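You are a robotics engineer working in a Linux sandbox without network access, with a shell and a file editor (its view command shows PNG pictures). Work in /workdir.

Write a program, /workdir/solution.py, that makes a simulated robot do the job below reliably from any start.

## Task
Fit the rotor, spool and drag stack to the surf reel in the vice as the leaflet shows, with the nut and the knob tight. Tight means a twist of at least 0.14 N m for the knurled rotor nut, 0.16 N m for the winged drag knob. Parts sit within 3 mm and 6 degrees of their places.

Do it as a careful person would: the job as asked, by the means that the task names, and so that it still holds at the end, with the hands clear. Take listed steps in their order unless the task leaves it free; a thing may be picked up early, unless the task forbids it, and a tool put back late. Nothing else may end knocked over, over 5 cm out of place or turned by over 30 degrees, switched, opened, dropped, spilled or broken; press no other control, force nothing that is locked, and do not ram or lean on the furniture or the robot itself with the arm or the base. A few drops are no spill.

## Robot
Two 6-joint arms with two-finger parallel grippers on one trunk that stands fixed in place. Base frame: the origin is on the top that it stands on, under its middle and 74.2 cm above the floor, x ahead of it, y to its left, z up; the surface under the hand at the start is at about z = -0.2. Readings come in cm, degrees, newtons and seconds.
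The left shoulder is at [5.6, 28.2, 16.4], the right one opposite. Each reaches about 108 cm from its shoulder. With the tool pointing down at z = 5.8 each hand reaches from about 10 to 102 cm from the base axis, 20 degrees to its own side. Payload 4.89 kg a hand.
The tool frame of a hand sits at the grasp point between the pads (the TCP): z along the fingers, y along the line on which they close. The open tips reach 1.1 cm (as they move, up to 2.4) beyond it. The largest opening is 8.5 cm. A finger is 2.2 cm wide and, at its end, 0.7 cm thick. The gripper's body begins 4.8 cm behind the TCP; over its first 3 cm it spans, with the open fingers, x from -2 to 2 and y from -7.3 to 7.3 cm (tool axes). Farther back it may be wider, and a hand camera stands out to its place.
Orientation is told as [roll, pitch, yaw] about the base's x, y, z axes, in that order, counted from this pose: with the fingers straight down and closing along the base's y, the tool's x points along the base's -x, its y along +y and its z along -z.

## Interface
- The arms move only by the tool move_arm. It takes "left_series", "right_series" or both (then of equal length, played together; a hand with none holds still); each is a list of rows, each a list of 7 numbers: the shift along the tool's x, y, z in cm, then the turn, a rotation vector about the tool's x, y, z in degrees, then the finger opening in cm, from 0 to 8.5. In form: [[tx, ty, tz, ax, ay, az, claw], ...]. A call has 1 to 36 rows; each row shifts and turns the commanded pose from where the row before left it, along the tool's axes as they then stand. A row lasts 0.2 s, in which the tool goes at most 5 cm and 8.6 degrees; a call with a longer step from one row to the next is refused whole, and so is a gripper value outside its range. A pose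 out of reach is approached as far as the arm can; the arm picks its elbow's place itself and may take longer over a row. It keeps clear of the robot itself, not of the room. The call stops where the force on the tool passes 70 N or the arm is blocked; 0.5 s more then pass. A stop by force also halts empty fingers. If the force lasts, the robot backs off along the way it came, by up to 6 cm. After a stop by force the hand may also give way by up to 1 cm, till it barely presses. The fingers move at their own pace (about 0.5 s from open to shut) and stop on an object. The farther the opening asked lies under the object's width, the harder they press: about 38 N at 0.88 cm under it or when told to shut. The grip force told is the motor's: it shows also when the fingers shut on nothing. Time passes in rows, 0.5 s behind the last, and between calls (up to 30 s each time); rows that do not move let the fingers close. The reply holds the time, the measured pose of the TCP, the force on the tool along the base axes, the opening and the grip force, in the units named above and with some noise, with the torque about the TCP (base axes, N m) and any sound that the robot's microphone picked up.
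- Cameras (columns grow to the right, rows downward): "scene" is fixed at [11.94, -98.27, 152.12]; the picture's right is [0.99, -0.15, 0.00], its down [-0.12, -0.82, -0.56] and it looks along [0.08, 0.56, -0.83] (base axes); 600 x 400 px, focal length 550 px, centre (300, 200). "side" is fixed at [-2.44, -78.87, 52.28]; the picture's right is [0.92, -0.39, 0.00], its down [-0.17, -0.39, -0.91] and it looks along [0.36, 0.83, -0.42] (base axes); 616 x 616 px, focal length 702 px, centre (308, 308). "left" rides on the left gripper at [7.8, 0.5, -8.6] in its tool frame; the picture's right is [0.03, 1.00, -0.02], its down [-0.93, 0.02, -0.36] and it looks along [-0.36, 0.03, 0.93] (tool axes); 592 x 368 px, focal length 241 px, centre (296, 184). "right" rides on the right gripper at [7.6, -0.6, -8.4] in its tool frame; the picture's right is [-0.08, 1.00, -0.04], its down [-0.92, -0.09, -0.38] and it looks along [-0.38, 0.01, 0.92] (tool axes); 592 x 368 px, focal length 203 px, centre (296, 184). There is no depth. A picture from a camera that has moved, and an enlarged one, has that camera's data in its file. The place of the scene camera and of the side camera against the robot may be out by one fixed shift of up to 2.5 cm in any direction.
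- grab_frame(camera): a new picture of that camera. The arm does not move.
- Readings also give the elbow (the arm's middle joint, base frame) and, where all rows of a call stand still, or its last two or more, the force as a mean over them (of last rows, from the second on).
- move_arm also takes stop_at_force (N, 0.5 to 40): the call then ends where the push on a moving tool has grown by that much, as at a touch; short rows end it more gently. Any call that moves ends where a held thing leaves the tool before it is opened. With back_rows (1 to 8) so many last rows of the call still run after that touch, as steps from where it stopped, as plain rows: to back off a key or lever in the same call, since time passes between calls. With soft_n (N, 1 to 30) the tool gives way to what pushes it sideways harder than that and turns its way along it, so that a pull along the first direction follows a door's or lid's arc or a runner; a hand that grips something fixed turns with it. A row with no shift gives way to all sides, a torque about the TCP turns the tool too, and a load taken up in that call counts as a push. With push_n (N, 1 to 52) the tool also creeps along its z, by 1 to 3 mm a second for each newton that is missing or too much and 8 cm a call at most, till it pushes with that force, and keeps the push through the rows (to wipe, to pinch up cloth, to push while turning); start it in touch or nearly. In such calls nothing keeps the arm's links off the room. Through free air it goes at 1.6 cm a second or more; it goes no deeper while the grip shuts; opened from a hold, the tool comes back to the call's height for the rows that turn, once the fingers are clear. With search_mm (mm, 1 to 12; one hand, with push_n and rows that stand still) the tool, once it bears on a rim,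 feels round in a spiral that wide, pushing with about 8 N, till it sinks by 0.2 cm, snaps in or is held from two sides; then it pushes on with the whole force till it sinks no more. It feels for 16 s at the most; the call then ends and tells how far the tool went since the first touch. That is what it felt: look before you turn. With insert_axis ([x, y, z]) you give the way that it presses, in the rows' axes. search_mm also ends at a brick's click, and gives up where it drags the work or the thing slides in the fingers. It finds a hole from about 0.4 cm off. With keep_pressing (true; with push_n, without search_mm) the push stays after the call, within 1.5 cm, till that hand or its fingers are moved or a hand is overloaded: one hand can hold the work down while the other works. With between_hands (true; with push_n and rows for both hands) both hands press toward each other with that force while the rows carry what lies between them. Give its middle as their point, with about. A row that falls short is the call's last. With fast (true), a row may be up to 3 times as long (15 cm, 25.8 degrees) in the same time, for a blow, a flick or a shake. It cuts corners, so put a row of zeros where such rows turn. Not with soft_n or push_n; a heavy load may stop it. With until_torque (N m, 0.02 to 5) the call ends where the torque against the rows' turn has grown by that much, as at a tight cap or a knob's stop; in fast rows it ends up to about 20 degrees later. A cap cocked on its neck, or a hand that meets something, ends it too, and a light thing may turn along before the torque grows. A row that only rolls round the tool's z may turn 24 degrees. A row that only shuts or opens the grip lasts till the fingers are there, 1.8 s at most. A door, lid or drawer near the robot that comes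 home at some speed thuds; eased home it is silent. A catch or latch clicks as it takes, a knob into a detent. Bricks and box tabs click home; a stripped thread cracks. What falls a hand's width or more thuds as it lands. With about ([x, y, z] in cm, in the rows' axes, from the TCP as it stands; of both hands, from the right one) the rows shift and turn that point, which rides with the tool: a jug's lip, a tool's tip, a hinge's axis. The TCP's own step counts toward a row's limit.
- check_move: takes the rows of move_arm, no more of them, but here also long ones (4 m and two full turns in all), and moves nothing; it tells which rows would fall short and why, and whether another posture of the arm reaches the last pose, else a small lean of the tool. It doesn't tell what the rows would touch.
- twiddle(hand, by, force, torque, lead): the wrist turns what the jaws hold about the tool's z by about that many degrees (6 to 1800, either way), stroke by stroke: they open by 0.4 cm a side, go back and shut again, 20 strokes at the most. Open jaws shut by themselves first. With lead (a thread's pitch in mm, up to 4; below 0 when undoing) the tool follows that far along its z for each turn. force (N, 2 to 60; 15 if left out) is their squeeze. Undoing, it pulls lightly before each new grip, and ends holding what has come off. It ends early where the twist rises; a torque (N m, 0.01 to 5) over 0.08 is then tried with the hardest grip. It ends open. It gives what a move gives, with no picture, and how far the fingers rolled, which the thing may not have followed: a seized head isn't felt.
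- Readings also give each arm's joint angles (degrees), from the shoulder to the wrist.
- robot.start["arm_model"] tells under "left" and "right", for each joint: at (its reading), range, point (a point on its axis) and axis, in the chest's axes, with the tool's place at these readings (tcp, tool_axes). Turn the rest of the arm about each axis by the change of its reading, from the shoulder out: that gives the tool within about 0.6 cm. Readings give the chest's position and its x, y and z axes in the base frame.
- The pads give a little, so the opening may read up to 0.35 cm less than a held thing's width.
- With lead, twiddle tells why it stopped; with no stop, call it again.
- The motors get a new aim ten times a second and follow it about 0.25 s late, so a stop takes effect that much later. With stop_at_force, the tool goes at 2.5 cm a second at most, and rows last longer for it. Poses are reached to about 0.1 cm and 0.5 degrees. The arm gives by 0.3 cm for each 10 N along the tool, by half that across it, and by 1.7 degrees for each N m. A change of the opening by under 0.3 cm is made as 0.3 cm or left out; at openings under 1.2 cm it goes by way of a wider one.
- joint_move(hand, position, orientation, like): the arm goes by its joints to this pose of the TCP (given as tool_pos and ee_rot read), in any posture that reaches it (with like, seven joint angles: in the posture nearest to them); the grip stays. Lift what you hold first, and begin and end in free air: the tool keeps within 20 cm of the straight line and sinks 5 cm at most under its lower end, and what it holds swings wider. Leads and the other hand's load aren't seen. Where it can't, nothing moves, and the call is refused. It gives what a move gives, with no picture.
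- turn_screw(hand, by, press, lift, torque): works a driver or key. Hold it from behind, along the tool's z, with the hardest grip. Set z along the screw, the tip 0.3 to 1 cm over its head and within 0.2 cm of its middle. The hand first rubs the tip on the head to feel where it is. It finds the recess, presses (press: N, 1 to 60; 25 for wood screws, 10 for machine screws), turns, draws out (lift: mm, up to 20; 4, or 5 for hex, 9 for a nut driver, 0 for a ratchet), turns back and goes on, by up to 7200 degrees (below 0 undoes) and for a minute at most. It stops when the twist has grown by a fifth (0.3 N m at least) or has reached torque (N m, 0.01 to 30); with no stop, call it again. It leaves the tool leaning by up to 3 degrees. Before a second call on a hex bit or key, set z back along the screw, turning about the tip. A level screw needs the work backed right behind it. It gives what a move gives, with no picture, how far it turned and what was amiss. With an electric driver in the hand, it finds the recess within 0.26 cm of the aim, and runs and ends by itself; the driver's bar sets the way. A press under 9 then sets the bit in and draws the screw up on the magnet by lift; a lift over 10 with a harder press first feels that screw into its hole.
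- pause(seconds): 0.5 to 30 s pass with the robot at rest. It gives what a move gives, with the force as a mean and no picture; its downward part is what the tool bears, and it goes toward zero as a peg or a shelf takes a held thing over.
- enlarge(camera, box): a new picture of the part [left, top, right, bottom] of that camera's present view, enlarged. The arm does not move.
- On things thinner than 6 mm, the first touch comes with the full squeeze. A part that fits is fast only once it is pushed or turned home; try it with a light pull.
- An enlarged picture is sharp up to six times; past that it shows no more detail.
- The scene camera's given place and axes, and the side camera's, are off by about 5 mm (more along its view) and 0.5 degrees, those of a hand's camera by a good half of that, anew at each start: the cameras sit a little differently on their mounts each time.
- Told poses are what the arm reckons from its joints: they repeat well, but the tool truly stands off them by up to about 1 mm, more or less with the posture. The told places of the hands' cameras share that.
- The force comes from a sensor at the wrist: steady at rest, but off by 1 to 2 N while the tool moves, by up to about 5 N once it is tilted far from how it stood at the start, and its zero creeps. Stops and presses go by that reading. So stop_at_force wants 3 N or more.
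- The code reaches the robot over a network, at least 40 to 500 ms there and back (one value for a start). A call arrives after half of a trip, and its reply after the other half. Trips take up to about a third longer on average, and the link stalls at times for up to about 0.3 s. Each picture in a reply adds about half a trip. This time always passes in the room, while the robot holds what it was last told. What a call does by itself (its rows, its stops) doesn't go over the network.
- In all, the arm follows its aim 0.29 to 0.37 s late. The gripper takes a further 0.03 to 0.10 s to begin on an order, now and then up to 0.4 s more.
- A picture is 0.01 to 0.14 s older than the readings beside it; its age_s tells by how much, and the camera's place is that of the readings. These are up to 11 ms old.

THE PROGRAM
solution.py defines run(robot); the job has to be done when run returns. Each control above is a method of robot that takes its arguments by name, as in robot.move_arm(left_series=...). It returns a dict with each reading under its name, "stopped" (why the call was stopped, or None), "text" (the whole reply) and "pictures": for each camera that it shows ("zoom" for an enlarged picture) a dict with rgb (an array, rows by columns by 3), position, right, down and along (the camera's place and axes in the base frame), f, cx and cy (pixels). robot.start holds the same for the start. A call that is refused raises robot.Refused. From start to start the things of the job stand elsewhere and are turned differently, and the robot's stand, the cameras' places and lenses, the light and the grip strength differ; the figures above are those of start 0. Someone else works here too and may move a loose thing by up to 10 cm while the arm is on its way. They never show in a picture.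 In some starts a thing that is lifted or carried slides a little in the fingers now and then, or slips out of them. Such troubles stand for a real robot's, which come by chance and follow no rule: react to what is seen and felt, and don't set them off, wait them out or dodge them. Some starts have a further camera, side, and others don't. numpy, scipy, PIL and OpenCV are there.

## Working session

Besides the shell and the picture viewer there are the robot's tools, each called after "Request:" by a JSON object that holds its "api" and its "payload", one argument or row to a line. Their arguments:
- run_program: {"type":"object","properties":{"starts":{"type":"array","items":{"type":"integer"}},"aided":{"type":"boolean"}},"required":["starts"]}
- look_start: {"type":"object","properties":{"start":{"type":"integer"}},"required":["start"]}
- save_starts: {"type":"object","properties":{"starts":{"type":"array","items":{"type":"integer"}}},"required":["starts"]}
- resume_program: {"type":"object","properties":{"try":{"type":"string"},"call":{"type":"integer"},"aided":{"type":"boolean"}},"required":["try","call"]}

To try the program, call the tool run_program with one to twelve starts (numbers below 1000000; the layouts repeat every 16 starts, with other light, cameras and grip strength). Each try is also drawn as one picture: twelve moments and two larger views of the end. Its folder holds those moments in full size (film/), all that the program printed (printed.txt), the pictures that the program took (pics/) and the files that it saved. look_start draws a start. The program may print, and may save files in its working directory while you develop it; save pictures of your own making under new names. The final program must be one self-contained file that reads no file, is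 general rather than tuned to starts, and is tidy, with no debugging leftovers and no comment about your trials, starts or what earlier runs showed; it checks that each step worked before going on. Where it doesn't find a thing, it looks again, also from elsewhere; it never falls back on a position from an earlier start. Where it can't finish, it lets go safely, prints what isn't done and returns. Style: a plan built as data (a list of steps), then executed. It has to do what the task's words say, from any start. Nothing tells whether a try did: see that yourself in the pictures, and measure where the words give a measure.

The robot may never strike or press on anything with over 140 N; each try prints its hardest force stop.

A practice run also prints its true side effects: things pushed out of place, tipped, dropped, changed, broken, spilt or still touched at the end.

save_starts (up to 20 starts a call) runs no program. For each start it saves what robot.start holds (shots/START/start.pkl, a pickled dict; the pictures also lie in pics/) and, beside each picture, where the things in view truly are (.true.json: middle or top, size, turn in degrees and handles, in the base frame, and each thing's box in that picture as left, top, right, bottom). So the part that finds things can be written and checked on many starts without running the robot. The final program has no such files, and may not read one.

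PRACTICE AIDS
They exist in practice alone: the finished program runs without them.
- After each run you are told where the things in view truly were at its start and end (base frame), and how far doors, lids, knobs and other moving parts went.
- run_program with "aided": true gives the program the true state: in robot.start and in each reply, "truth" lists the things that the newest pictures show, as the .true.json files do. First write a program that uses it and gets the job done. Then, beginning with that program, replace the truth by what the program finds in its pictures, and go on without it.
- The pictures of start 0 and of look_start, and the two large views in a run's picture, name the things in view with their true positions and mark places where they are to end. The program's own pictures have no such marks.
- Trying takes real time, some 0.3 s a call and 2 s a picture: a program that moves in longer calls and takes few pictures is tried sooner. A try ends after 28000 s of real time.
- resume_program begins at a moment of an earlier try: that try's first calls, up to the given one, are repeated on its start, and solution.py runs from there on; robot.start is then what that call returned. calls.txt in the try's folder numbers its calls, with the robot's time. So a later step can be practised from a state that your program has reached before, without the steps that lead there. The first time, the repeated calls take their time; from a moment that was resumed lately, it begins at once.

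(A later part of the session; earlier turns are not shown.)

```bash
cd /workdir && cat src/a_geometry.py src/b1_shapes.py src/b2_parts.py
```

```text
"""Assembles the surf reel in the vice in the order of its leaflet.

Lengths are in cm, angles in degrees, poses are 4 x 4 matrices in the base frame.
A part's own frame has its origin in the middle of its foot and z along its bore.
"""
import contextlib
import itertools
from dataclasses import dataclass, field
from functools import cached_property

import cv2
import numpy as np
from scipy import ndimage
from scipy.optimize import least_squares
from scipy.spatial.distance import cdist
from scipy.spatial.transform import Rotation

X, Y, Z = np.eye(3)
WIDE_OPEN = 8.5
AMPLE = 4.0   # a gap beyond which more room is of no use
ROOMY = 2.2   # the gap that a hand keeps while it moves fast
TOUCH = 4.5   # the force (N) at which a careful move stops


class Trouble(Exception):
    """A step did not work out as it should."""


class Lost(Trouble):
    """A part is not where it was, or not in the fingers."""


# ---------------------------------------------------------------- geometry

def norm(v):
    return np.linalg.norm(v, axis=-1)


def unit(v):
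    return v / (np.linalg.norm(v, axis=-1, keepdims=True) + 1e-12)


def wrap(degrees, period=360):
    return (degrees + period / 2) % period - period / 2


def heading(v):
    return np.degrees(np.arctan2(v[1], v[0]))


def angle_between(a, b):
    return np.degrees(np.arctan2(norm(np.cross(a, b)), a @ b))


def level(degrees):
    """Level unit vectors with these headings."""
    a = np.radians(degrees)
    return np.stack([np.cos(a), np.sin(a), 0 * a], -1)


def shift(v):
    pose = np.eye(4)
    pose[:3, 3] = v
    return pose


def turn(rotvec):
    pose = np.eye(4)
    pose[:3, :3] = cv2.Rodrigues(np.radians(np.asarray(rotvec, float)))[0]
    return pose


def frame(x, y, z, origin):
    pose = np.eye(4)
    pose[:3] = np.stack([x, y, z, origin], 1)
    return pose


def swivel(a, b):
    """The shortest turn that takes one direction to another."""
    return turn(unit(np.cross(a, b)) * angle_between(a, b))


def rotvec_of(pose):
    return Rotation.from_matrix(pose[:3, :3]).as_rotvec(degrees=True)


def place(pose):
    return pose[:3, 3]


def tilt_of(pose):
    return angle_between(Z, pose[:3, 2])


def inverse(pose):
    return np.linalg.inv(pose)


def carry(pose, points):
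    return points @ pose[:3, :3].T + pose[:3, 3]


def grid(*axes):
    return np.stack(np.meshgrid(*axes, indexing="ij"), -1)


def hand_down(position, yaw=0.0):
    """The pose of a tool that points straight down."""
    return shift(position) @ turn(Z * yaw) @ np.diag([-1.0, 1, -1, 1])


# ---------------------------------------------------------------- shapes, as rows of balls (x, y, z, radius)

def balls(points, radius):
    points = np.reshape(points, (-1, 3))
    return np.c_[points, np.full(len(points), radius)]


def rod(start, end, radius):
    return balls(np.linspace(start, end, int(norm(np.subtract(end, start)) / (0.7 * radius)) + 2), radius)


def block(*bounds, ball=0.3):
    points = grid(*(np.linspace(low + ball, high - ball, int((high - low) / (2.5 * ball)) + 1) for low, high in bounds))
    surface = np.ones(points.shape[:3], bool)
    surface[1:-1, 1:-1, :-1] = False
    return balls(points[surface], ball)


def drum(radius, low, high):
    ball = min(0.4, (high - low) / 2)
    rim = level(np.arange(0, 360, 35 / radius)) * (radius - ball)
    return balls([rim + Z * z for z in np.linspace(low + ball, high - ball, int(high - low) + 2)], ball)


def moved(pose, shape):
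    return np.c_[carry(pose, shape[:, :3]), shape[:, 3]]


def swollen(shape, margin):
    return shape + [0, 0, 0, margin]


def corners_of(boxes):
    return boxes[:, np.arange(3), grid(*[(0, 1)] * 3).reshape(-1, 3)]


def bounds_of(shape):
    return np.c_[(shape[:, :3] - shape[:, 3:]).min(0), (shape[:, :3] + shape[:, 3:]).max(0)]


def gap_between(shape, other):
    return np.min(cdist(shape[:, :3], other[:, :3]) - shape[:, 3:] - other[:, 3], initial=AMPLE)


def gaps_to_boxes(boxes, pose, shape):
    """The gaps between a shape's nearer balls and boxes that stand at this pose, each (low, high) along x, y and z."""
    local = moved(inverse(pose), shape)
    beyond = np.maximum(boxes[..., 0].min(0) - local[:, :3], local[:, :3] - boxes[..., 1].max(0))
    local = local[beyond.max(1) - local[:, 3] < AMPLE]
    outside = np.abs(local[:, None, :3] - boxes.mean(2)) - np.ptp(boxes, axis=2) / 2
    return np.min(norm(np.maximum(outside, 0)) + np.minimum(outside.max(2), 0) - local[:, 3:], axis=1)


def finger_reach(opening):
    """How far the fingertips stand beyond the TCP; they swing forward on an arc as they shut."""
    return np.sqrt(5.71 ** 2 - ((opening - 1.27) / 2) ** 2) - 3.27


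def finger_boxes(opening):
    """Boxes round the fingers and their links in the tool's frame, the two pads first."""
    pad, tip = opening / 2, finger_reach(opening)
    one = np.array([[(-1.1, 1.1), (pad, pad + 0.7), (tip - 3.8, tip)],
                    [(-0.9, 0.9), (pad, pad + 1.4), (tip - 4.2, tip - 0.7)],
                    [(-1.9, 1.9), (pad, pad + 3.2), (tip - 6.5, tip - 4.2)],
                    [(-2.0, 2.0), (0, 4.8 + 0.6 * pad), (tip - 7.8, tip - 6.5)],
                    [(-2.0, 2.0), (0, 6.2 + 0.26 * pad), (-9.5, tip - 7.8)]])
    other = one.copy()
    other[:, 1] = -one[:, 1, ::-1]
    return np.stack([one, other], 1).reshape(-1, 3, 2)


def hand_boxes(opening):
    """Boxes round the whole hand: the fingers, the body, and the camera with its bracket."""
    body, camera = [(-3.8, 3.8), (-3.8, 3.8), (-16, -8)], [(-5.5, 10.7), (-2.2, 2.2), (-14, -7.6)]
    return np.concatenate([finger_boxes(opening), [body, camera]])


# ---------------------------------------------------------------- the parts

ALL, NEAR, FAR = 0, 1, -1


@dataclass(frozen=True)
class Edge:
    """An edge of a part: points on it, their tangents, the side on which a camera sees it, its unevenness."""
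    points: np.ndarray
    tangents: np.ndarray
    side: int = ALL
    rough: float = 0.0

    def seen_from(self, eye):
        facing = (np.cross(self.tangents, Z) * unit(eye - self.points)).sum(1)
        seen = (self.side == ALL) | (self.side * facing > 0.05)
        return self.points[seen], self.tangents[seen]


@dataclass(frozen=True)
class Flanks:
    """The two outlines of a round or oval body: points along its middle, and its radii there along x, y and z."""
    points: np.ndarray
    radii: np.ndarray
    rough: float = 0.0

    def seen_from(self, eye):
        out = self.radii * unit(self.radii * np.cross(np.gradient(self.points, axis=0), eye - self.points))
        flanks = np.array([self.points + out, self.points - out])
        return flanks.reshape(-1, 3), unit(np.gradient(flanks, axis=1)).reshape(-1, 3)


def barrel(radius, low, high, rough=0.0):
    return Flanks(np.linspace(Z * low, Z * high, int(7 * (high - low)) + 2), np.array([radius, radius, 0]), rough)


def ring(radius, height, side=ALL, rough=0.0):
    out = level(np.arange(0, 360, 6 / radius ** 0.5))
    return Edge(out * radius + Z * height, np.cross(Z, out), side, rough)


def curve(points, side=ALL, rough=0.0):
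    return Edge(points, unit(np.gradient(points, axis=0)), side, rough)


def rotor_arm(side):
    end = level(np.arange(0, 360, 15)) * [.65, .34, 0] + [0, 3.76 * side, 5.4]
    middles = np.linspace([0, 3.72 * side, 2], [0, 3.76 * side, 5.3], 25)
    return Flanks(middles, np.linspace([.93, .38, 0], [.65, .34, 0], 25)), curve(end, FAR)


def rectangle(x, y, z, side):
    corners = np.array([[x, -y, z], [x, y, z], [-x, y, z], [-x, -y, z]])
    return [curve(np.linspace(a, b, int(8 * norm(b - a)))[1:-1], side) for a, b in zip(corners, np.roll(corners, -1, 0))]


@dataclass(frozen=True)
class Colour:
    """A range of colours: the hue with its spread, and bounds for saturation and brightness."""
    hue: float = 0
    spread: float = 180
    saturation: tuple = (0, 1)
    brightness: tuple = (30, 1000)

    def likeness(self, hsv):
        """1 for colours in the range, falling off to 0 outside it."""
        hue, saturation, brightness = np.moveaxis(hsv, -1, 0)
        off = (np.maximum(np.abs(wrap(hue - self.hue)) - self.spread, 0) / 6,
               (saturation - np.clip(saturation, *self.saturation)) / 0.08,
               (brightness - np.clip(brightness, *self.brightness)) / 20)
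        return np.exp(-sum(v ** 2 for v in off))


RED = Colour(0, 12, (.6, 1))
ORANGE = Colour(10, 14, (.42, 1))
COPPER = Colour(30, 8, (.42, 1))
GOLD = Colour(45, 13, (.25, 1))
GREEN = Colour(150, 20, (.3, 1))
BLUE = Colour(226, 20, (.3, 1))
BLACK = Colour(saturation=(0, .35), brightness=(0, 85))
SILVER = Colour(saturation=(0, .16), brightness=(95, 1000))
PALE = Colour(saturation=(0, .2))
SEAL = Colour(345, 40, (.1, 1))


@dataclass(frozen=True)
class Band:
    """A flat ring of one colour on a part's upper side."""
    inner: float
    outer: float
    height: float
    colour: Colour


@dataclass(frozen=True)
class Grip:
    """A way to hold a part: its width there, the heights between which the fingertips end, the hand's turns."""
    width: float
    low: float
    high: float
    yaws: tuple = tuple(range(0, 360, 10))
    aside: tuple = (0, 0)
    demerit: float = 0.0

    def tool(self, yaw, tilt, floor):
        """The tool's pose in the part's frame, or None if the fingertips cannot get low enough above this floor."""
        ahead = np.clip(tilt / 40, -0.5, 0.5)
        height = max(self.low, floor + (1.1 - abs(ahead)) * abs(np.sin(np.radians(tilt))))
        if height > self.high:
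            return None
        return hand_down([*self.aside, height], yaw) @ turn(Y * tilt) @ shift([ahead, 0, -finger_reach(self.width)])


@dataclass(frozen=True, eq=False)
class Part:
    name: str
    radius: float
    height: float
    edges: tuple
    bands: tuple = ()
    grips: tuple = ()
    shape: np.ndarray = None
    yaws: tuple = (0,)   # the turns about its bore in which it looks different
    beside: tuple = ()   # bands of the ground round it, which tell it from the middle of a larger thing

    @cached_property
    def body(self):
        return drum(self.radius, 0, self.height) if self.shape is None else self.shape

    def middle(self, pose):
        return carry(pose, Z * self.height / 2)


def drag_disc(name, colour):
    return Part(name, 1.65, .15, (ring(1.64, .13, FAR), ring(1.64, .06, NEAR, .02), ring(.37, .13, rough=.02)),
                (Band(.35, 1.65, .15, colour),), (Grip(3.28, -.25, .05),))


BEARING = Part(
    "pinion bearing", 1.1, .8,
    (ring(.93, .81), ring(.70, .81), ring(1.08, .8, FAR), ring(1.1, .02, NEAR)),
    (Band(.93, 1.1, .8, SILVER), Band(.7, .93, .8, SEAL), Band(.52, .7, .8, SILVER)), (Grip(2.2, .25, .55),))
CLUTCH = Part(
    "roller clutch", 1.4, 1.55,
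    (ring(1.35, 1.2, rough=.05), ring(1.25, 1.2, rough=.02), ring(.75, 1.53, FAR), ring(.75, 1.2, NEAR), ring(.6, 1.55)),
    (Band(.75, 1.34, 1.2, SILVER), Band(.54, .75, 1.5, GOLD)), (Grip(2.72, .45, .8),))
HOOD = Part(
    "clutch hood", 1.9, 1.85,
    (ring(1.9, 1.78), ring(.81, 1.79, NEAR), ring(1.9, .04, NEAR), barrel(1.9, .1, 1.7)),
    (Band(.8, 1.9, 1.8, ORANGE),), (Grip(3.8, .9, 1.3),))
BAIL = Flanks(level(np.arange(-75, 76, 3)) @ [[3.84, 0, .65], Y * 4.12, Z] + [.23, 0, 5.19], np.full(3, .07), .02)
ROTOR = Part(
    "surf reel rotor", 4.3, 5.8,
    (ring(2.7, 2.04, FAR), ring(2.68, 0, NEAR), ring(.51, 1.89, NEAR), ring(.68, 2.17), BAIL,
     *rotor_arm(1), *rotor_arm(-1)),
    (Band(.58, 2.7, 2.2, BLUE),), tuple(Grip(.89, 4, 4.5, (0, 180), (0, y)) for y in (3.87, -3.87)),
    np.concatenate([drum(2.7, 0, 2.2), rod((0, 3.8, 1), (0, 3.8, 5.3), .6), rod((0, -3.8, 1), (0, -3.8, 5.3), .6),
                    balls(BAIL.points, .15)]), tuple(range(0, 360, 10)))
NUT = Part(
    "knurled rotor nut", 1.1, 1.4,
    (ring(1.08, 1.4, rough=.03), ring(.65, 1.4), ring(1.08, 0, NEAR, .03), barrel(1.09, .1, 1.3)),
    (Band(.58, 1.08, 1.4, GOLD),), (Grip(2.2, .5, 1),), beside=(Band(1.55, 1.9, .8, PALE),))
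CLICK = Part(
    "click wheel", 1.1, .8,
    (ring(1.05, .8, rough=.06), ring(.455, .8), ring(.33, .68, FAR)),
    (Band(.42, 1.03, .8, GREEN),), (Grip(2.2, .2, .55),))
SPOOL = Part(
    "surf reel spool", 3.05, 4.35,
    (ring(2.96, 4.16), ring(1.85, 4.35), ring(3.05, .02, NEAR), ring(.31, 2.34)),
    (Band(1.86, 2.98, 4.3, SILVER),), (Grip(5.9, 3.4, 3.8),))
CARBON = drag_disc("carbon drag disc", BLACK)
STEEL = drag_disc("steel drag disc", SILVER)
BRONZE = drag_disc("bronze drag disc", COPPER)
PLATE = Part(
    "pressure plate", 1.65, .6,
    (ring(1.65, .18, FAR), ring(1.65, .08, NEAR, .02), ring(.88, .58, rough=.02), ring(.38, .58, rough=.02)),
    (Band(.35, 1.65, .3, RED),), (Grip(3.28, -.2, .1),))
KNOB = Part(
    "winged drag knob", 2.1, 2.3,
    (ring(1.81, .95), ring(1.54, .95), ring(2.1, .79, FAR), ring(2.09, .62, NEAR), *rectangle(1.85, .47, 2.22, FAR)),
    (Band(1.81, 2.1, .9, BLACK), Band(1.5, 1.81, .95, GOLD)),
    (Grip(.98, 1.25, 1.8, (0, 180)), *(Grip(.98, 1.25, 1.8, (0, 180), (x, 0), .4) for x in (1, -1)),
     Grip(3.7, 1.25, 1.8, (90, 270), demerit=.4), Grip(4.2, .35, .55, demerit=.8)),
    yaws=tuple(range(0, 180, 10)))

# The reel's frame has its origin at the tip of the shaft and x towards the vice.
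SHAFT_HEIGHT = 16.6
SHAFT = Part("shaft", 2, 0, (ring(2, -7.61), ring(1.22, -7.61), ring(.5, -7.99, NEAR), barrel(.5, -7.2, -5.3),
                             ring(.3, -3.78, NEAR), barrel(.3, -3.6, -1.3), ring(.12, 0)))
VICE = Part("vice", 0, 0, tuple(rectangle(3.4, 4.5, 0, ALL)))
VICE_PLATE = shift([10.6, 0, .6 - SHAFT_HEIGHT])
REEL_MARKS = ((BLUE, 0, -10.6), (BLUE, 1.5, -10.6), (BLUE, 4.5, -10.3), (BLUE, 6, -9.8), (BLUE, 7.5, -9.3),
              (GOLD, 0, -6.3), (GOLD, 0, -4.8))   # colour, x, z
REEL_SHAPE = moved(shift(-Z * SHAFT_HEIGHT), np.concatenate([
    *(rod((-.5, 0, z), (1.4, 0, z), 1.9) for z in (3.4, 4.8, 6.2)), drum(2, 7, 9),                      # body
    rod((3, 0, 5.6), (9.5, 0, 7.9), .6), rod((9.5, 0, 7), (9.5, 0, 10.6), .8),                          # stem, foot
    rod((.9, -1.7, 5.4), (.9, 2.1, 5.4), .8), rod((.9, 2.4, 5.4), (.9, 3.7, 5.4), .55),                 # axle
    rod((.9, 3.8, 5.4), (-4.6, 4.8, 2.9), .35), rod((-4.6, 4.8, 2.9), (-4.6, 6, 2.9), .4),              # crank
    rod((-4.6, 7, 2.9), (-4.6, 7.5, 2.9), 1.25),                                                        # its knob
    block((7.2, 14), (-4.5, 4.5), (0, .6)), balls(grid([8.2, 13.1], [-3.6, 3.6], [.6]), .5),            # plate, bolts
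    block((8.3, 13), (-2.6, 2.6), (.6, 9)),                                                             # jaws
    rod((11.8, -3, 7), (11.8, -5, 7), .7), rod((11.8, -4.9, 4), (11.8, -4.9, 10), .35)]))               # screw
```

```bash
cd /workdir && cat src/c_vision.py src/d_bench.py
```

```text
# ---------------------------------------------------------------- pictures

BENCH_COLOUR = np.array([135, 150, 146])
COARSE = 2   # by how much a picture is shrunk for a wide search


def lookup(image, pixels):
    """The image's values at these pixel places, nought outside it."""
    flat = pixels.reshape(-1, pixels.shape[-2], 2).astype(np.float32) - 0.5
    values = cv2.remap(image, flat, None, cv2.INTER_LINEAR)
    return values.reshape(pixels.shape[:-1] + image.shape[2:])


class Picture:
    """A picture from a hand's camera, placed with that camera's present calibration."""

    def __init__(self, raw, camera, tool, opening):
        self.camera, self.tool, self.opening = camera, tool, opening
        self.rgb = np.asarray(raw["rgb"], np.uint8)
        self.size = np.array(self.rgb.shape[1::-1])
        self.f, self.centre = raw["f"], np.array([raw["cx"], raw["cy"]])
        self.told = frame(raw["right"], raw["down"], raw["along"], raw["position"])

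    @property
    def pose(self):
        return self.told @ self.camera.correction

    def project(self, points):
        local = carry(inverse(self.pose), points)
        return self.centre + self.f * local[..., :2] / np.maximum(local[..., 2:], 0.1)

    def rays(self, pixels):
        local = np.concatenate([(pixels - self.centre) / self.f, np.ones_like(pixels[..., :1])], -1)
        return unit(local @ self.pose[:3, :3].T)

    def shows(self, pixels):
        return lookup(self.unhidden, pixels) > 0

    def mask(self, shape, point):
        """Marks as hidden what this shape covers in front of the point."""
        depths = carry(inverse(self.pose), shape[:, :3])[:, 2]
        ahead = (depths > shape[:, 3] + 3) & (depths < carry(inverse(self.pose), point)[2] - 1.5)
        for pixel, radius in zip(self.project(shape[ahead, :3]), self.f * (shape[ahead, 3] + 0.1) / depths[ahead]):
            cv2.circle(self.unhidden, pixel.astype(int).tolist(), int(radius), 0, -1)

    @cached_property
    def unhidden(self):
        """0 where the hand's own fingers or other known things hide the view, else 1."""
        mask = np.ones(self.rgb.shape[:2], np.uint8)
        for corners in self.project(carry(self.tool, corners_of(finger_boxes(self.opening)))):
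            cv2.fillConvexPoly(mask, cv2.convexHull(corners.astype(np.int32)), 0)
        return mask

    @cached_property
    def colours(self):
        """The picture with exposure and colour cast taken out, reckoned from the pale bench in it."""
        sample = cv2.blur(self.rgb, (7, 7))[::4, ::4].reshape(-1, 3) + 1.0
        bright = sample[sample.min(1) > 0.45 * np.percentile(sample.min(1), 95)]
        green = np.log(bright[:, 1] / bright[:, 0])
        low, high = np.percentile(green, [65, 90])
        bench = np.median(bright[(green >= low) & (green <= high)], axis=0)
        return (self.rgb * (BENCH_COLOUR / bench)).astype(np.float32)

    @cached_property
    def hsv(self):
        return cv2.cvtColor(cv2.GaussianBlur(self.colours, (0, 0), 0.7), cv2.COLOR_RGB2HSV)

    @cached_property
    def edges(self):
        return 2.5 * cv2.GaussianBlur(edge_field(self.colours, 0.03), (0, 0), 1.0)

    @cached_property
    def coarse_edges(self):
        small = cv2.resize(self.colours, None, fx=1 / COARSE, fy=1 / COARSE, interpolation=cv2.INTER_AREA)
        shown = cv2.resize(self.unhidden, small.shape[1::-1])[..., None]
        return cv2.GaussianBlur(edge_field(small, 0.03) * shown, (0, 0), 1.2)

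    def from_above(self, image, chart, height):
        """An image of this picture's size, redrawn on the chart as if all of it lay at this height."""
        corners = np.array([[0, 0], [1, 0], [0, 1]])
        origin, right, down = carry(inverse(self.pose), np.c_[chart.places(corners), np.full(3, height)])
        lens = np.array([[self.f, 0, self.centre[0] - 0.5], [0, self.f, self.centre[1] - 0.5], [0, 0, 1]])
        warp = lens @ np.c_[down - origin, right - origin, origin]
        return cv2.warpPerspective(image, warp, chart.shape[::-1], flags=cv2.INTER_LINEAR | cv2.WARP_INVERSE_MAP)


class Chart:
    """A raster over a level rectangle; its first index runs along x, its second along y."""

    def __init__(self, low, high, cell):
        self.low, self.cell = np.array(low[:2], float), cell
        self.shape = tuple(int(n) for n in (np.array(high[:2]) - self.low) / cell)

    def places(self, indices):
        return self.low + self.cell * np.asarray(indices)

    def indices(self, places):
        return np.round((places[..., :2] - self.low) / self.cell).astype(int)


def is_bare(colours):
    """Where the colours are those of the bare bench, lit or shaded."""
    red, green, blue = np.moveaxis(np.log((colours + 1) / BENCH_COLOUR), -1, 0)
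    return (np.abs(green - red - 0.02) < 0.065) & (np.abs(green - blue) < 0.07) & (np.abs(green + 0.15) < 0.55)


def edge_field(colours, faint):
    """Thin edges of a picture as (cos, sin) of twice their normal's angle, up to 1 long."""
    smooth = cv2.GaussianBlur(np.log(colours + 20), (0, 0), 1.0)
    gx, gy = cv2.Sobel(smooth, -1, 1, 0) / 8, cv2.Sobel(smooth, -1, 0, 1) / 8
    double = np.dstack([(gx * gx - gy * gy).sum(2), (2 * gx * gy).sum(2)])
    strength = np.sqrt(norm(double))
    normal = np.arctan2(double[..., 1], double[..., 0]) / 2
    step = np.dstack([np.cos(normal), np.sin(normal)])
    pixels = grid(*map(np.arange, strength.shape))[..., ::-1] + 0.5
    ridge = (strength >= lookup(strength, pixels + step)) & (strength > lookup(strength, pixels - step))
    weight = ridge * strength ** 2 / (strength ** 2 + faint ** 2)
    return (unit(double) * weight[..., None]).astype(np.float32)


# ---------------------------------------------------------------- fitting a part's edges

def outline(part, pose, picture):
    """Points on the part's visible edges (its own frame), their normals in the picture, their play in pixels."""
    eye = carry(inverse(pose), place(picture.pose))
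    pieces = [edge.seen_from(eye) for edge in part.edges]
    points, tangents = map(np.concatenate, zip(*pieces))
    rough = np.repeat([edge.rough for edge in part.edges], [len(piece[0]) for piece in pieces])
    pixels = picture.project(carry(pose, points))
    along = unit(picture.project(carry(pose, points + 0.01 * tangents)) - pixels)
    play = np.hypot(0.7, np.hypot(rough, 0.012) * picture.f / norm(eye))
    return points, along[:, ::-1] * [1, -1], play


def doubled(normals):
    return np.stack([normals[..., 0] ** 2 - normals[..., 1] ** 2, 2 * normals[..., 0] * normals[..., 1]], -1)


def correlate(image, kernel):
    image, kernel = np.atleast_3d(image, kernel.astype(np.float32))
    return sum(cv2.filter2D(image[..., i], -1, kernel[..., i], borderType=cv2.BORDER_CONSTANT)
               for i in range(image.shape[2]))


def slide_onto(part, pose, shifts, pictures):
    """Picks the shift of a guessed pose by which its outline lies best on the edges. Returns score and pose."""
    middle = carry(pose, part.edges[0].points.mean(0))
    scores = 0
    for picture in pictures:
        points, normals, _ = outline(part, pose, picture)
        offsets = np.round((picture.project(carry(pose, points)) - picture.project(middle)) / COARSE).astype(int)
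        half = np.abs(offsets).max()
        kernel = np.zeros((2 * half + 1, 2 * half + 1, 2))
        np.add.at(kernel, (offsets[:, 1] + half, offsets[:, 0] + half), doubled(normals) / len(points))
        scores += lookup(correlate(picture.coarse_edges, kernel), picture.project(middle + shifts) / COARSE)
    return scores.max(), shift(shifts.reshape(-1, 3)[scores.argmax()]) @ pose


def match_edges(part, pose, picture, reach):
    """Pairs the outline with the edges next to it. Returns a pose's misfits and the count of points tried."""
    points, normals, play = outline(part, pose, picture)
    pixels = picture.project(carry(pose, points))
    steps = np.arange(-16, 16.1, 0.5)
    lines = pixels[:, None] + normals[:, None] * steps[:, None]
    profiles = lookup(picture.colours, np.clip(lines, 1, picture.size - 1))
    slope = norm(ndimage.gaussian_filter1d(profiles, 2.0, axis=1, order=1))
    contrast = slope / (profiles.mean(2) + 20)
    crest = (slope >= np.roll(slope, 1, 1)) & (slope > np.roll(slope, -1, 1)) & (contrast > 0.006)
    merit = crest * np.sqrt(contrast) * np.exp(-0.5 * (steps / (reach * play[:, None])) ** 2)
    index = merit[:, 1:-1].argmax(1) + 1
    rows = np.arange(len(points))
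    before, at, after = (slope[rows, index + i] for i in (-1, 0, 1))
    offset = steps[index] + 0.25 * np.clip((after - before) / (2 * at - before - after + 1e-9), -1, 1)
    shown = picture.shows(pixels)
    found = (merit[rows, index] > 1e-3) & shown
    edges = pixels + normals * offset[:, None]

    def misfit(other):
        return (((picture.project(carry(other, points)) - edges) * normals).sum(1) / play)[found]
    return misfit, max(shown.sum(), len(points) / 3)


def tamed(misfits, scale):
    """Misfits with the large ones cut down, so that stray edges weigh little."""
    return scale * np.sign(misfits) * np.sqrt(np.log1p((misfits / scale) ** 2))


def refine(part, pose, pictures, belief=lambda pose: []):
    """Fits the outline to the edges. Returns the pose and the share of the outline that lies on edges."""
    for reach in (5, 3, 2, 2):
        matches = [match_edges(part, pose, picture, reach) for picture in pictures]

        def misfits(x):
            other = pose @ shift(x[:3]) @ turn(x[3:] * 20)
            return np.concatenate([tamed(misfit(other), reach / 2) for misfit, _ in matches] + [belief(other), x])
        x = least_squares(misfits, np.zeros(6), max_nfev=12).x
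        pose = pose @ shift(x[:3]) @ turn(x[3:] * 20)
    support = np.mean([np.sum(np.abs(misfit(pose)) < 1.5) / count for misfit, count in matches])
    return pose, support


def locate(part, guesses, shifts, pictures, belief=lambda pose: []):
    """Of the guesses, each with any of the shifts, the pose that the pictures bear out best, and its support."""
    slid = sorted((slide_onto(part, guess, shifts, pictures) for guess in guesses), key=lambda fit: -fit[0])
    return max((refine(part, pose, pictures, belief) for _, pose in slid[:4]), key=lambda fit: fit[1])


def hunt(part, spot, pictures):
    """The pose of a part that stands or leans somewhere about this spot, and its support."""
    shifts = within(1.2, 1.2, 1.1, step=0.08)
    leans = [np.eye(4)] + [turn(level(side) * tilt) for tilt in (13, 27) for side in range(0, 360, 45)]
    yaws = sorted(part.yaws, key=lambda yaw: -slide_onto(part, shift(spot) @ turn(Z * yaw), shifts, pictures)[0])
    best = locate(part, [shift(spot) @ lean @ turn(Z * yaw) for lean in leans for yaw in yaws[:3]], shifts, pictures)
    for step in (6, 3):
        nudged = [best[0] @ turn(step * axis) for axis in (X, Y, Z, -X, -Y, -Z)]
        best = max(best, locate(part, nudged, within(0.5, 0.5, 0.3), pictures), key=lambda fit: fit[1])
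    return best


def within(*reach, step=0.07):
    """A lattice of shifts that go this far either way along x, y and z."""
    return grid(*(np.linspace(-r, r, 2 * int(r / step) + 1) for r in reach))


def near(expected, spread, axes=np.eye(4)):
    """The belief that a pose is as expected, give or take a spread along and about each of these axes."""
    def belief(pose):
        change = inverse(axes) @ pose @ inverse(expected) @ axes
        return np.r_[place(change), rotvec_of(change)] / spread
    return belief


def likeness(part, pose, picture):
    """How well the colours at this pose are the part's, from 0 to 1."""
    def share(band):
        radii = np.linspace(band.inner, band.outer, 5)[1:-1, None, None]
        pixels = picture.project(carry(pose, level(np.arange(0, 360, 10)) * radii + Z * band.height))
        shown = picture.shows(pixels)
        return np.sum(lookup(band.colour.likeness(picture.hsv), pixels) * shown) / (shown.sum() + 1)
    return np.prod([*map(share, part.bands)]) ** (1 / len(part.bands)) * np.prod([*map(share, part.beside)])


def sightings(part, picture, ground):
    """Places where a picture from straight above shows rings and colours like the part's, as (x, y, score)."""
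    depth = place(picture.pose)[2] - ground - part.bands[0].height
    scale = picture.f / depth
    half = int(max(band.outer for band in part.bands) * scale) + 2
    offsets = grid(*[np.arange(-half, half + 1.0)] * 2)[..., ::-1]
    radii = {radius for band in part.bands for radius in (band.inner, band.outer)}
    rings = sum(np.clip(1 - np.abs(norm(offsets) - radius * scale), 0, 1) / radius ** 0.5 for radius in radii)
    score = correlate(picture.edges, doubled(unit(offsets)) * rings[..., None] / rings.sum())
    for band in part.bands:
        width = max((band.outer - band.inner) / 2, 0.8 / scale)
        area = np.clip(1 - np.abs(norm(offsets) / scale - (band.inner + band.outer) / 2) / width, 0, 1)
        share = correlate(band.colour.likeness(picture.hsv) * picture.unhidden, area / area.sum())
        score *= np.maximum(share, 0) ** (1 / len(part.bands))
    peaks = (score > 0.2) & (score == ndimage.maximum_filter(score, 2 * half))
    rays = picture.rays(np.argwhere(peaks)[:, ::-1] + 0.5)
    return np.c_[place(picture.pose)[:2] - rays[:, :2] / rays[:, 2:] * depth, score[peaks]]


@dataclass
class Camera:
    """What is known of a hand's camera beyond the data that come with its pictures."""
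    correction: np.ndarray = field(default_factory=lambda: np.eye(4))

    def calibrate(self, views, tip):
        """Finds the correction with which all views of the bare shaft agree. Returns the shaft's tip, or None."""
        guesses = [shift(tip + Z * rise) for rise in (-0.8, 0, 0.8)]
        upright = near(guesses[1], [2, 2, 1, 0.2, 0.2, 0.2], guesses[1])
        marks = np.outer([0, -7.6], Z)
        seen = [view.project(carry(locate(SHAFT, guesses, within(2, 2, 0, step=0.05), [view], upright)[0], marks))
                for view in views]
        misfits = [lambda pose: np.ravel([view.project(carry(pose, marks)) for view in views]) - np.ravel(seen)]

        def all_misfits(x):
            self.correction = shift(x[:3]) @ turn(x[3:6])
            return np.concatenate([misfit(shift(x[6:])) for misfit in misfits] + [x[:6] / 0.3])
        x = np.r_[np.zeros(6), tip]
        for reach in (6, 3, 2.5, 2.5):
            x = least_squares(all_misfits, x, loss="soft_l1").x
            all_misfits(x)
            misfits = [match_edges(SHAFT, shift(x[6:]), view, reach)[0] for view in views]
        if np.mean(np.abs(all_misfits(x)) < 1.5) > 0.72:
            return x[6:]
        self.correction = np.eye(4)
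        return None


# ---------------------------------------------------------------- the workplace

BOARD = 0.8          # the thickness of a parts board, and the height of the posts on it
LEAFLET_SLOPE = 1.9
LEAFLET_HEIGHT = 27.0
LOW_THINGS = 3.0     # the height of boards, posts and trays
WORK_RADIUS = 54.0   # what lies farther from the reel belongs to another job, and may be as tall as the reel


class Bench:
    """What the pictures from above have shown of the workplace, and what has been done there since."""

    def __init__(self, parts):
        self.loose = list(parts)
        self.fitted = []
        self.pictures = []
        self.sightings = {part: np.empty((0, 3)) for part in parts}
        self.reel = None
        self.height = 0.0
        self.chart = Chart((-20, -90), (95, 110), 0.5)
        self.bare = np.zeros(self.chart.shape, bool)
        self.walls = np.empty((0, 3))
        self.backdrop = balls([], 0)

    def find_reel(self):
        """Finds the reel roughly, as the place where the pictures agree on the colours of its body, stem and pinion."""
        chart = Chart((5, -50), (70, 60), 0.25)
        shares = []
        for colour, _, z in REEL_MARKS:
            seen = sum(p.from_above(np.dstack([colour.likeness(p.hsv) * p.unhidden, p.unhidden]), chart, SHAFT_HEIGHT + z)
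                       for p in self.pictures)
            shares.append(np.sqrt(cv2.GaussianBlur(seen[..., 0] / np.maximum(seen[..., 1], 1), (0, 0), 1.2)))
        yaws = np.arange(-180, 180, 4)
        scores = np.array([np.mean([ndimage.shift(share, -level(yaw)[:2] * x / chart.cell, order=0)
                                    for share, (_, x, _) in zip(shares, REEL_MARKS)], axis=0) for yaw in yaws])
        if scores.max() < 0.7:
            raise Trouble("the reel is not to be seen")
        best = np.unravel_index(scores.argmax(), scores.shape)
        self.reel = shift([*chart.places(best[1:]), SHAFT_HEIGHT]) @ turn(Z * yaws[best[0]])

    def fix_reel(self, tip):
        """Takes the measured tip of the shaft, and finds the reel's exact heading by the edges of the vice."""
        def fit(pose):
            total = 0.0
            for picture in self.pictures:
                points, normals, _ = outline(VICE, pose @ VICE_PLATE, picture)
                total += np.sum(lookup(picture.edges, picture.project(carry(pose @ VICE_PLATE, points))) * doubled(normals))
            return total
        yaws = heading(self.reel[:3, 0]) + np.arange(-12, 12, 0.25)
        self.reel = max((shift(tip) @ turn(Z * yaw) for yaw in yaws), key=fit)
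        self.height = tip[2] - SHAFT_HEIGHT

    def map_surroundings(self):
        """Finds the bare bench. Walls may stand at its sides and back, and leaflets rise behind the last of it."""
        layers = np.array([p.from_above(np.dstack([cv2.GaussianBlur(p.colours, (0, 0), 1.2), p.unhidden]),
                                        self.chart, self.height) for p in self.pictures])
        hidden = np.repeat(layers[..., 3:] < 0.99, 3, axis=-1)
        mosaic = np.ma.median(np.ma.array(layers[..., :3], mask=hidden), axis=0).filled(0)
        patches = ndimage.label(ndimage.binary_opening(is_bare(mosaic), np.ones((6, 6))))[0]
        self.bare = (patches > 0) & (np.bincount(patches.ravel())[patches] > 300)
        if not self.bare.any():
            raise Trouble("the bench is not to be seen")
        cells = self.chart.places(grid(*map(np.arange, self.chart.shape)))
        before_the_arms = self.bare & (cells[..., 0] > 15)
        self.find_walls(cells[before_the_arms], mosaic[before_the_arms])

        last = ndimage.grey_closing(np.where(self.bare, cells[..., 0], -99).max(0), 56)
        foot = np.c_[np.maximum(last + 0.5, self.reel[0, 3] + 18), cells[0, :, 1], 0 * last + self.height][last > 0][::4]
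        rises = np.arange(0, LEAFLET_HEIGHT + 1, 1.5)
        leaflets = balls([foot + [rise / LEAFLET_SLOPE, 0, rise] for rise in rises], 0.8)

        covered = cells[::5, ::5][~self.bare[::5, ::5]]
        covered = covered[self.within_walls(covered, 3)]
        ahead, aside = ((covered - place(self.reel)[:2]) @ self.reel[:2, :2]).T
        foreign = covered[(np.abs(aside) > WORK_RADIUS) & (np.abs(ahead) < 10)]
        piles = [np.c_[foreign, np.full(len(foreign), self.height + rise)] for rise in np.arange(3, SHAFT_HEIGHT + 2, 3)]
        self.backdrop = np.concatenate([leaflets, balls(piles, 2)])

    def find_walls(self, places, colours):
        """The bench ends where its pale surface does, or where that takes on the other tint of a wall."""
        tints = np.log(colours[:, 1] / colours[:, 0])
        alike = np.abs(tints - np.median(tints)) < 0.025
        outward = level(heading(self.reel[:3, 0]) + np.array([-90, 0, 90]))[:, :2]
        ends = []
        for distances in outward @ places.T:
            strips = (distances - distances.min()).astype(int)
            ends.append(distances.min() + np.flatnonzero(np.bincount(strips, alike - 0.6) > 2).max(initial=0) + 0.5)
        self.walls = np.c_[outward, ends]

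    def within_walls(self, places, margin=0.0):
        return np.all(places[:, :2] @ self.walls[:, :2].T < self.walls[:, 2] - margin, axis=1)

    def note(self, picture):
        """Adds the parts that a picture from above seems to show."""
        picture.mask(np.concatenate([moved(self.reel, REEL_SHAPE), *self.fitted]), place(self.reel) - Z * 12)
        for part in set(self.loose):
            seen = sightings(part, picture, self.height + BOARD)
            seen = seen[self.within_walls(seen) & (norm(seen[:, :2] - place(self.reel)[:2]) < WORK_RADIUS)]
            self.sightings[part] = np.concatenate([self.sightings[part], seen])

    def forget(self, spot, radius, parts=None):
        for part in parts or self.sightings:
            self.sightings[part] = self.sightings[part][norm(self.sightings[part][:, :2] - spot[:2]) > radius]

    def leads(self, part, least):
        """The spots at which the part was sighted with at least this merit, the best first."""
        seen, leads = self.sightings[part][np.argsort(-self.sightings[part][:, 2])], []
        while len(seen):
            same = norm(seen[:, :2] - seen[0, :2]) < 1.5
            merit = np.r_[seen[same, 2], 0, 0][:3] @ [0.6, 0.25, 0.15]
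            leads.append((merit, np.r_[seen[0, :2], self.height + BOARD]))
            seen = seen[~same]
        return [spot for merit, spot in sorted(leads, key=lambda lead: -lead[0]) if merit >= least]

    def all_sighted(self):
        return all(len(self.leads(part, 0.5)) >= self.loose.count(part) for part in self.loose)

    def on_post(self, pose):
        return pose[2, 3] > self.height + 1.7 * BOARD

    def mount(self, part, pose):
        self.loose.remove(part)
        self.fitted.append(moved(pose, part.body))

    def obstacles(self, without=None):
        """All that stands on the bench, but for the part or the shaft at the given spot."""
        if self.reel is None:
            return self.backdrop
        things = [(place(self.reel), rod(-Z * 7.6, -Z * 0.3, 0.5))]
        for part in set(self.loose):
            top = part.height + BOARD * (part.height < BOARD)
            things += [(spot, drum(part.radius, -BOARD, top)) for spot in self.leads(part, 0.3)[:self.loose.count(part)]]
        shapes = [moved(shift(spot), shape) for spot, shape in things if without is None or norm((spot - without)[:2]) > 2]
        return np.concatenate([self.backdrop, moved(self.reel, REEL_SHAPE), *self.fitted, *shapes])
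```

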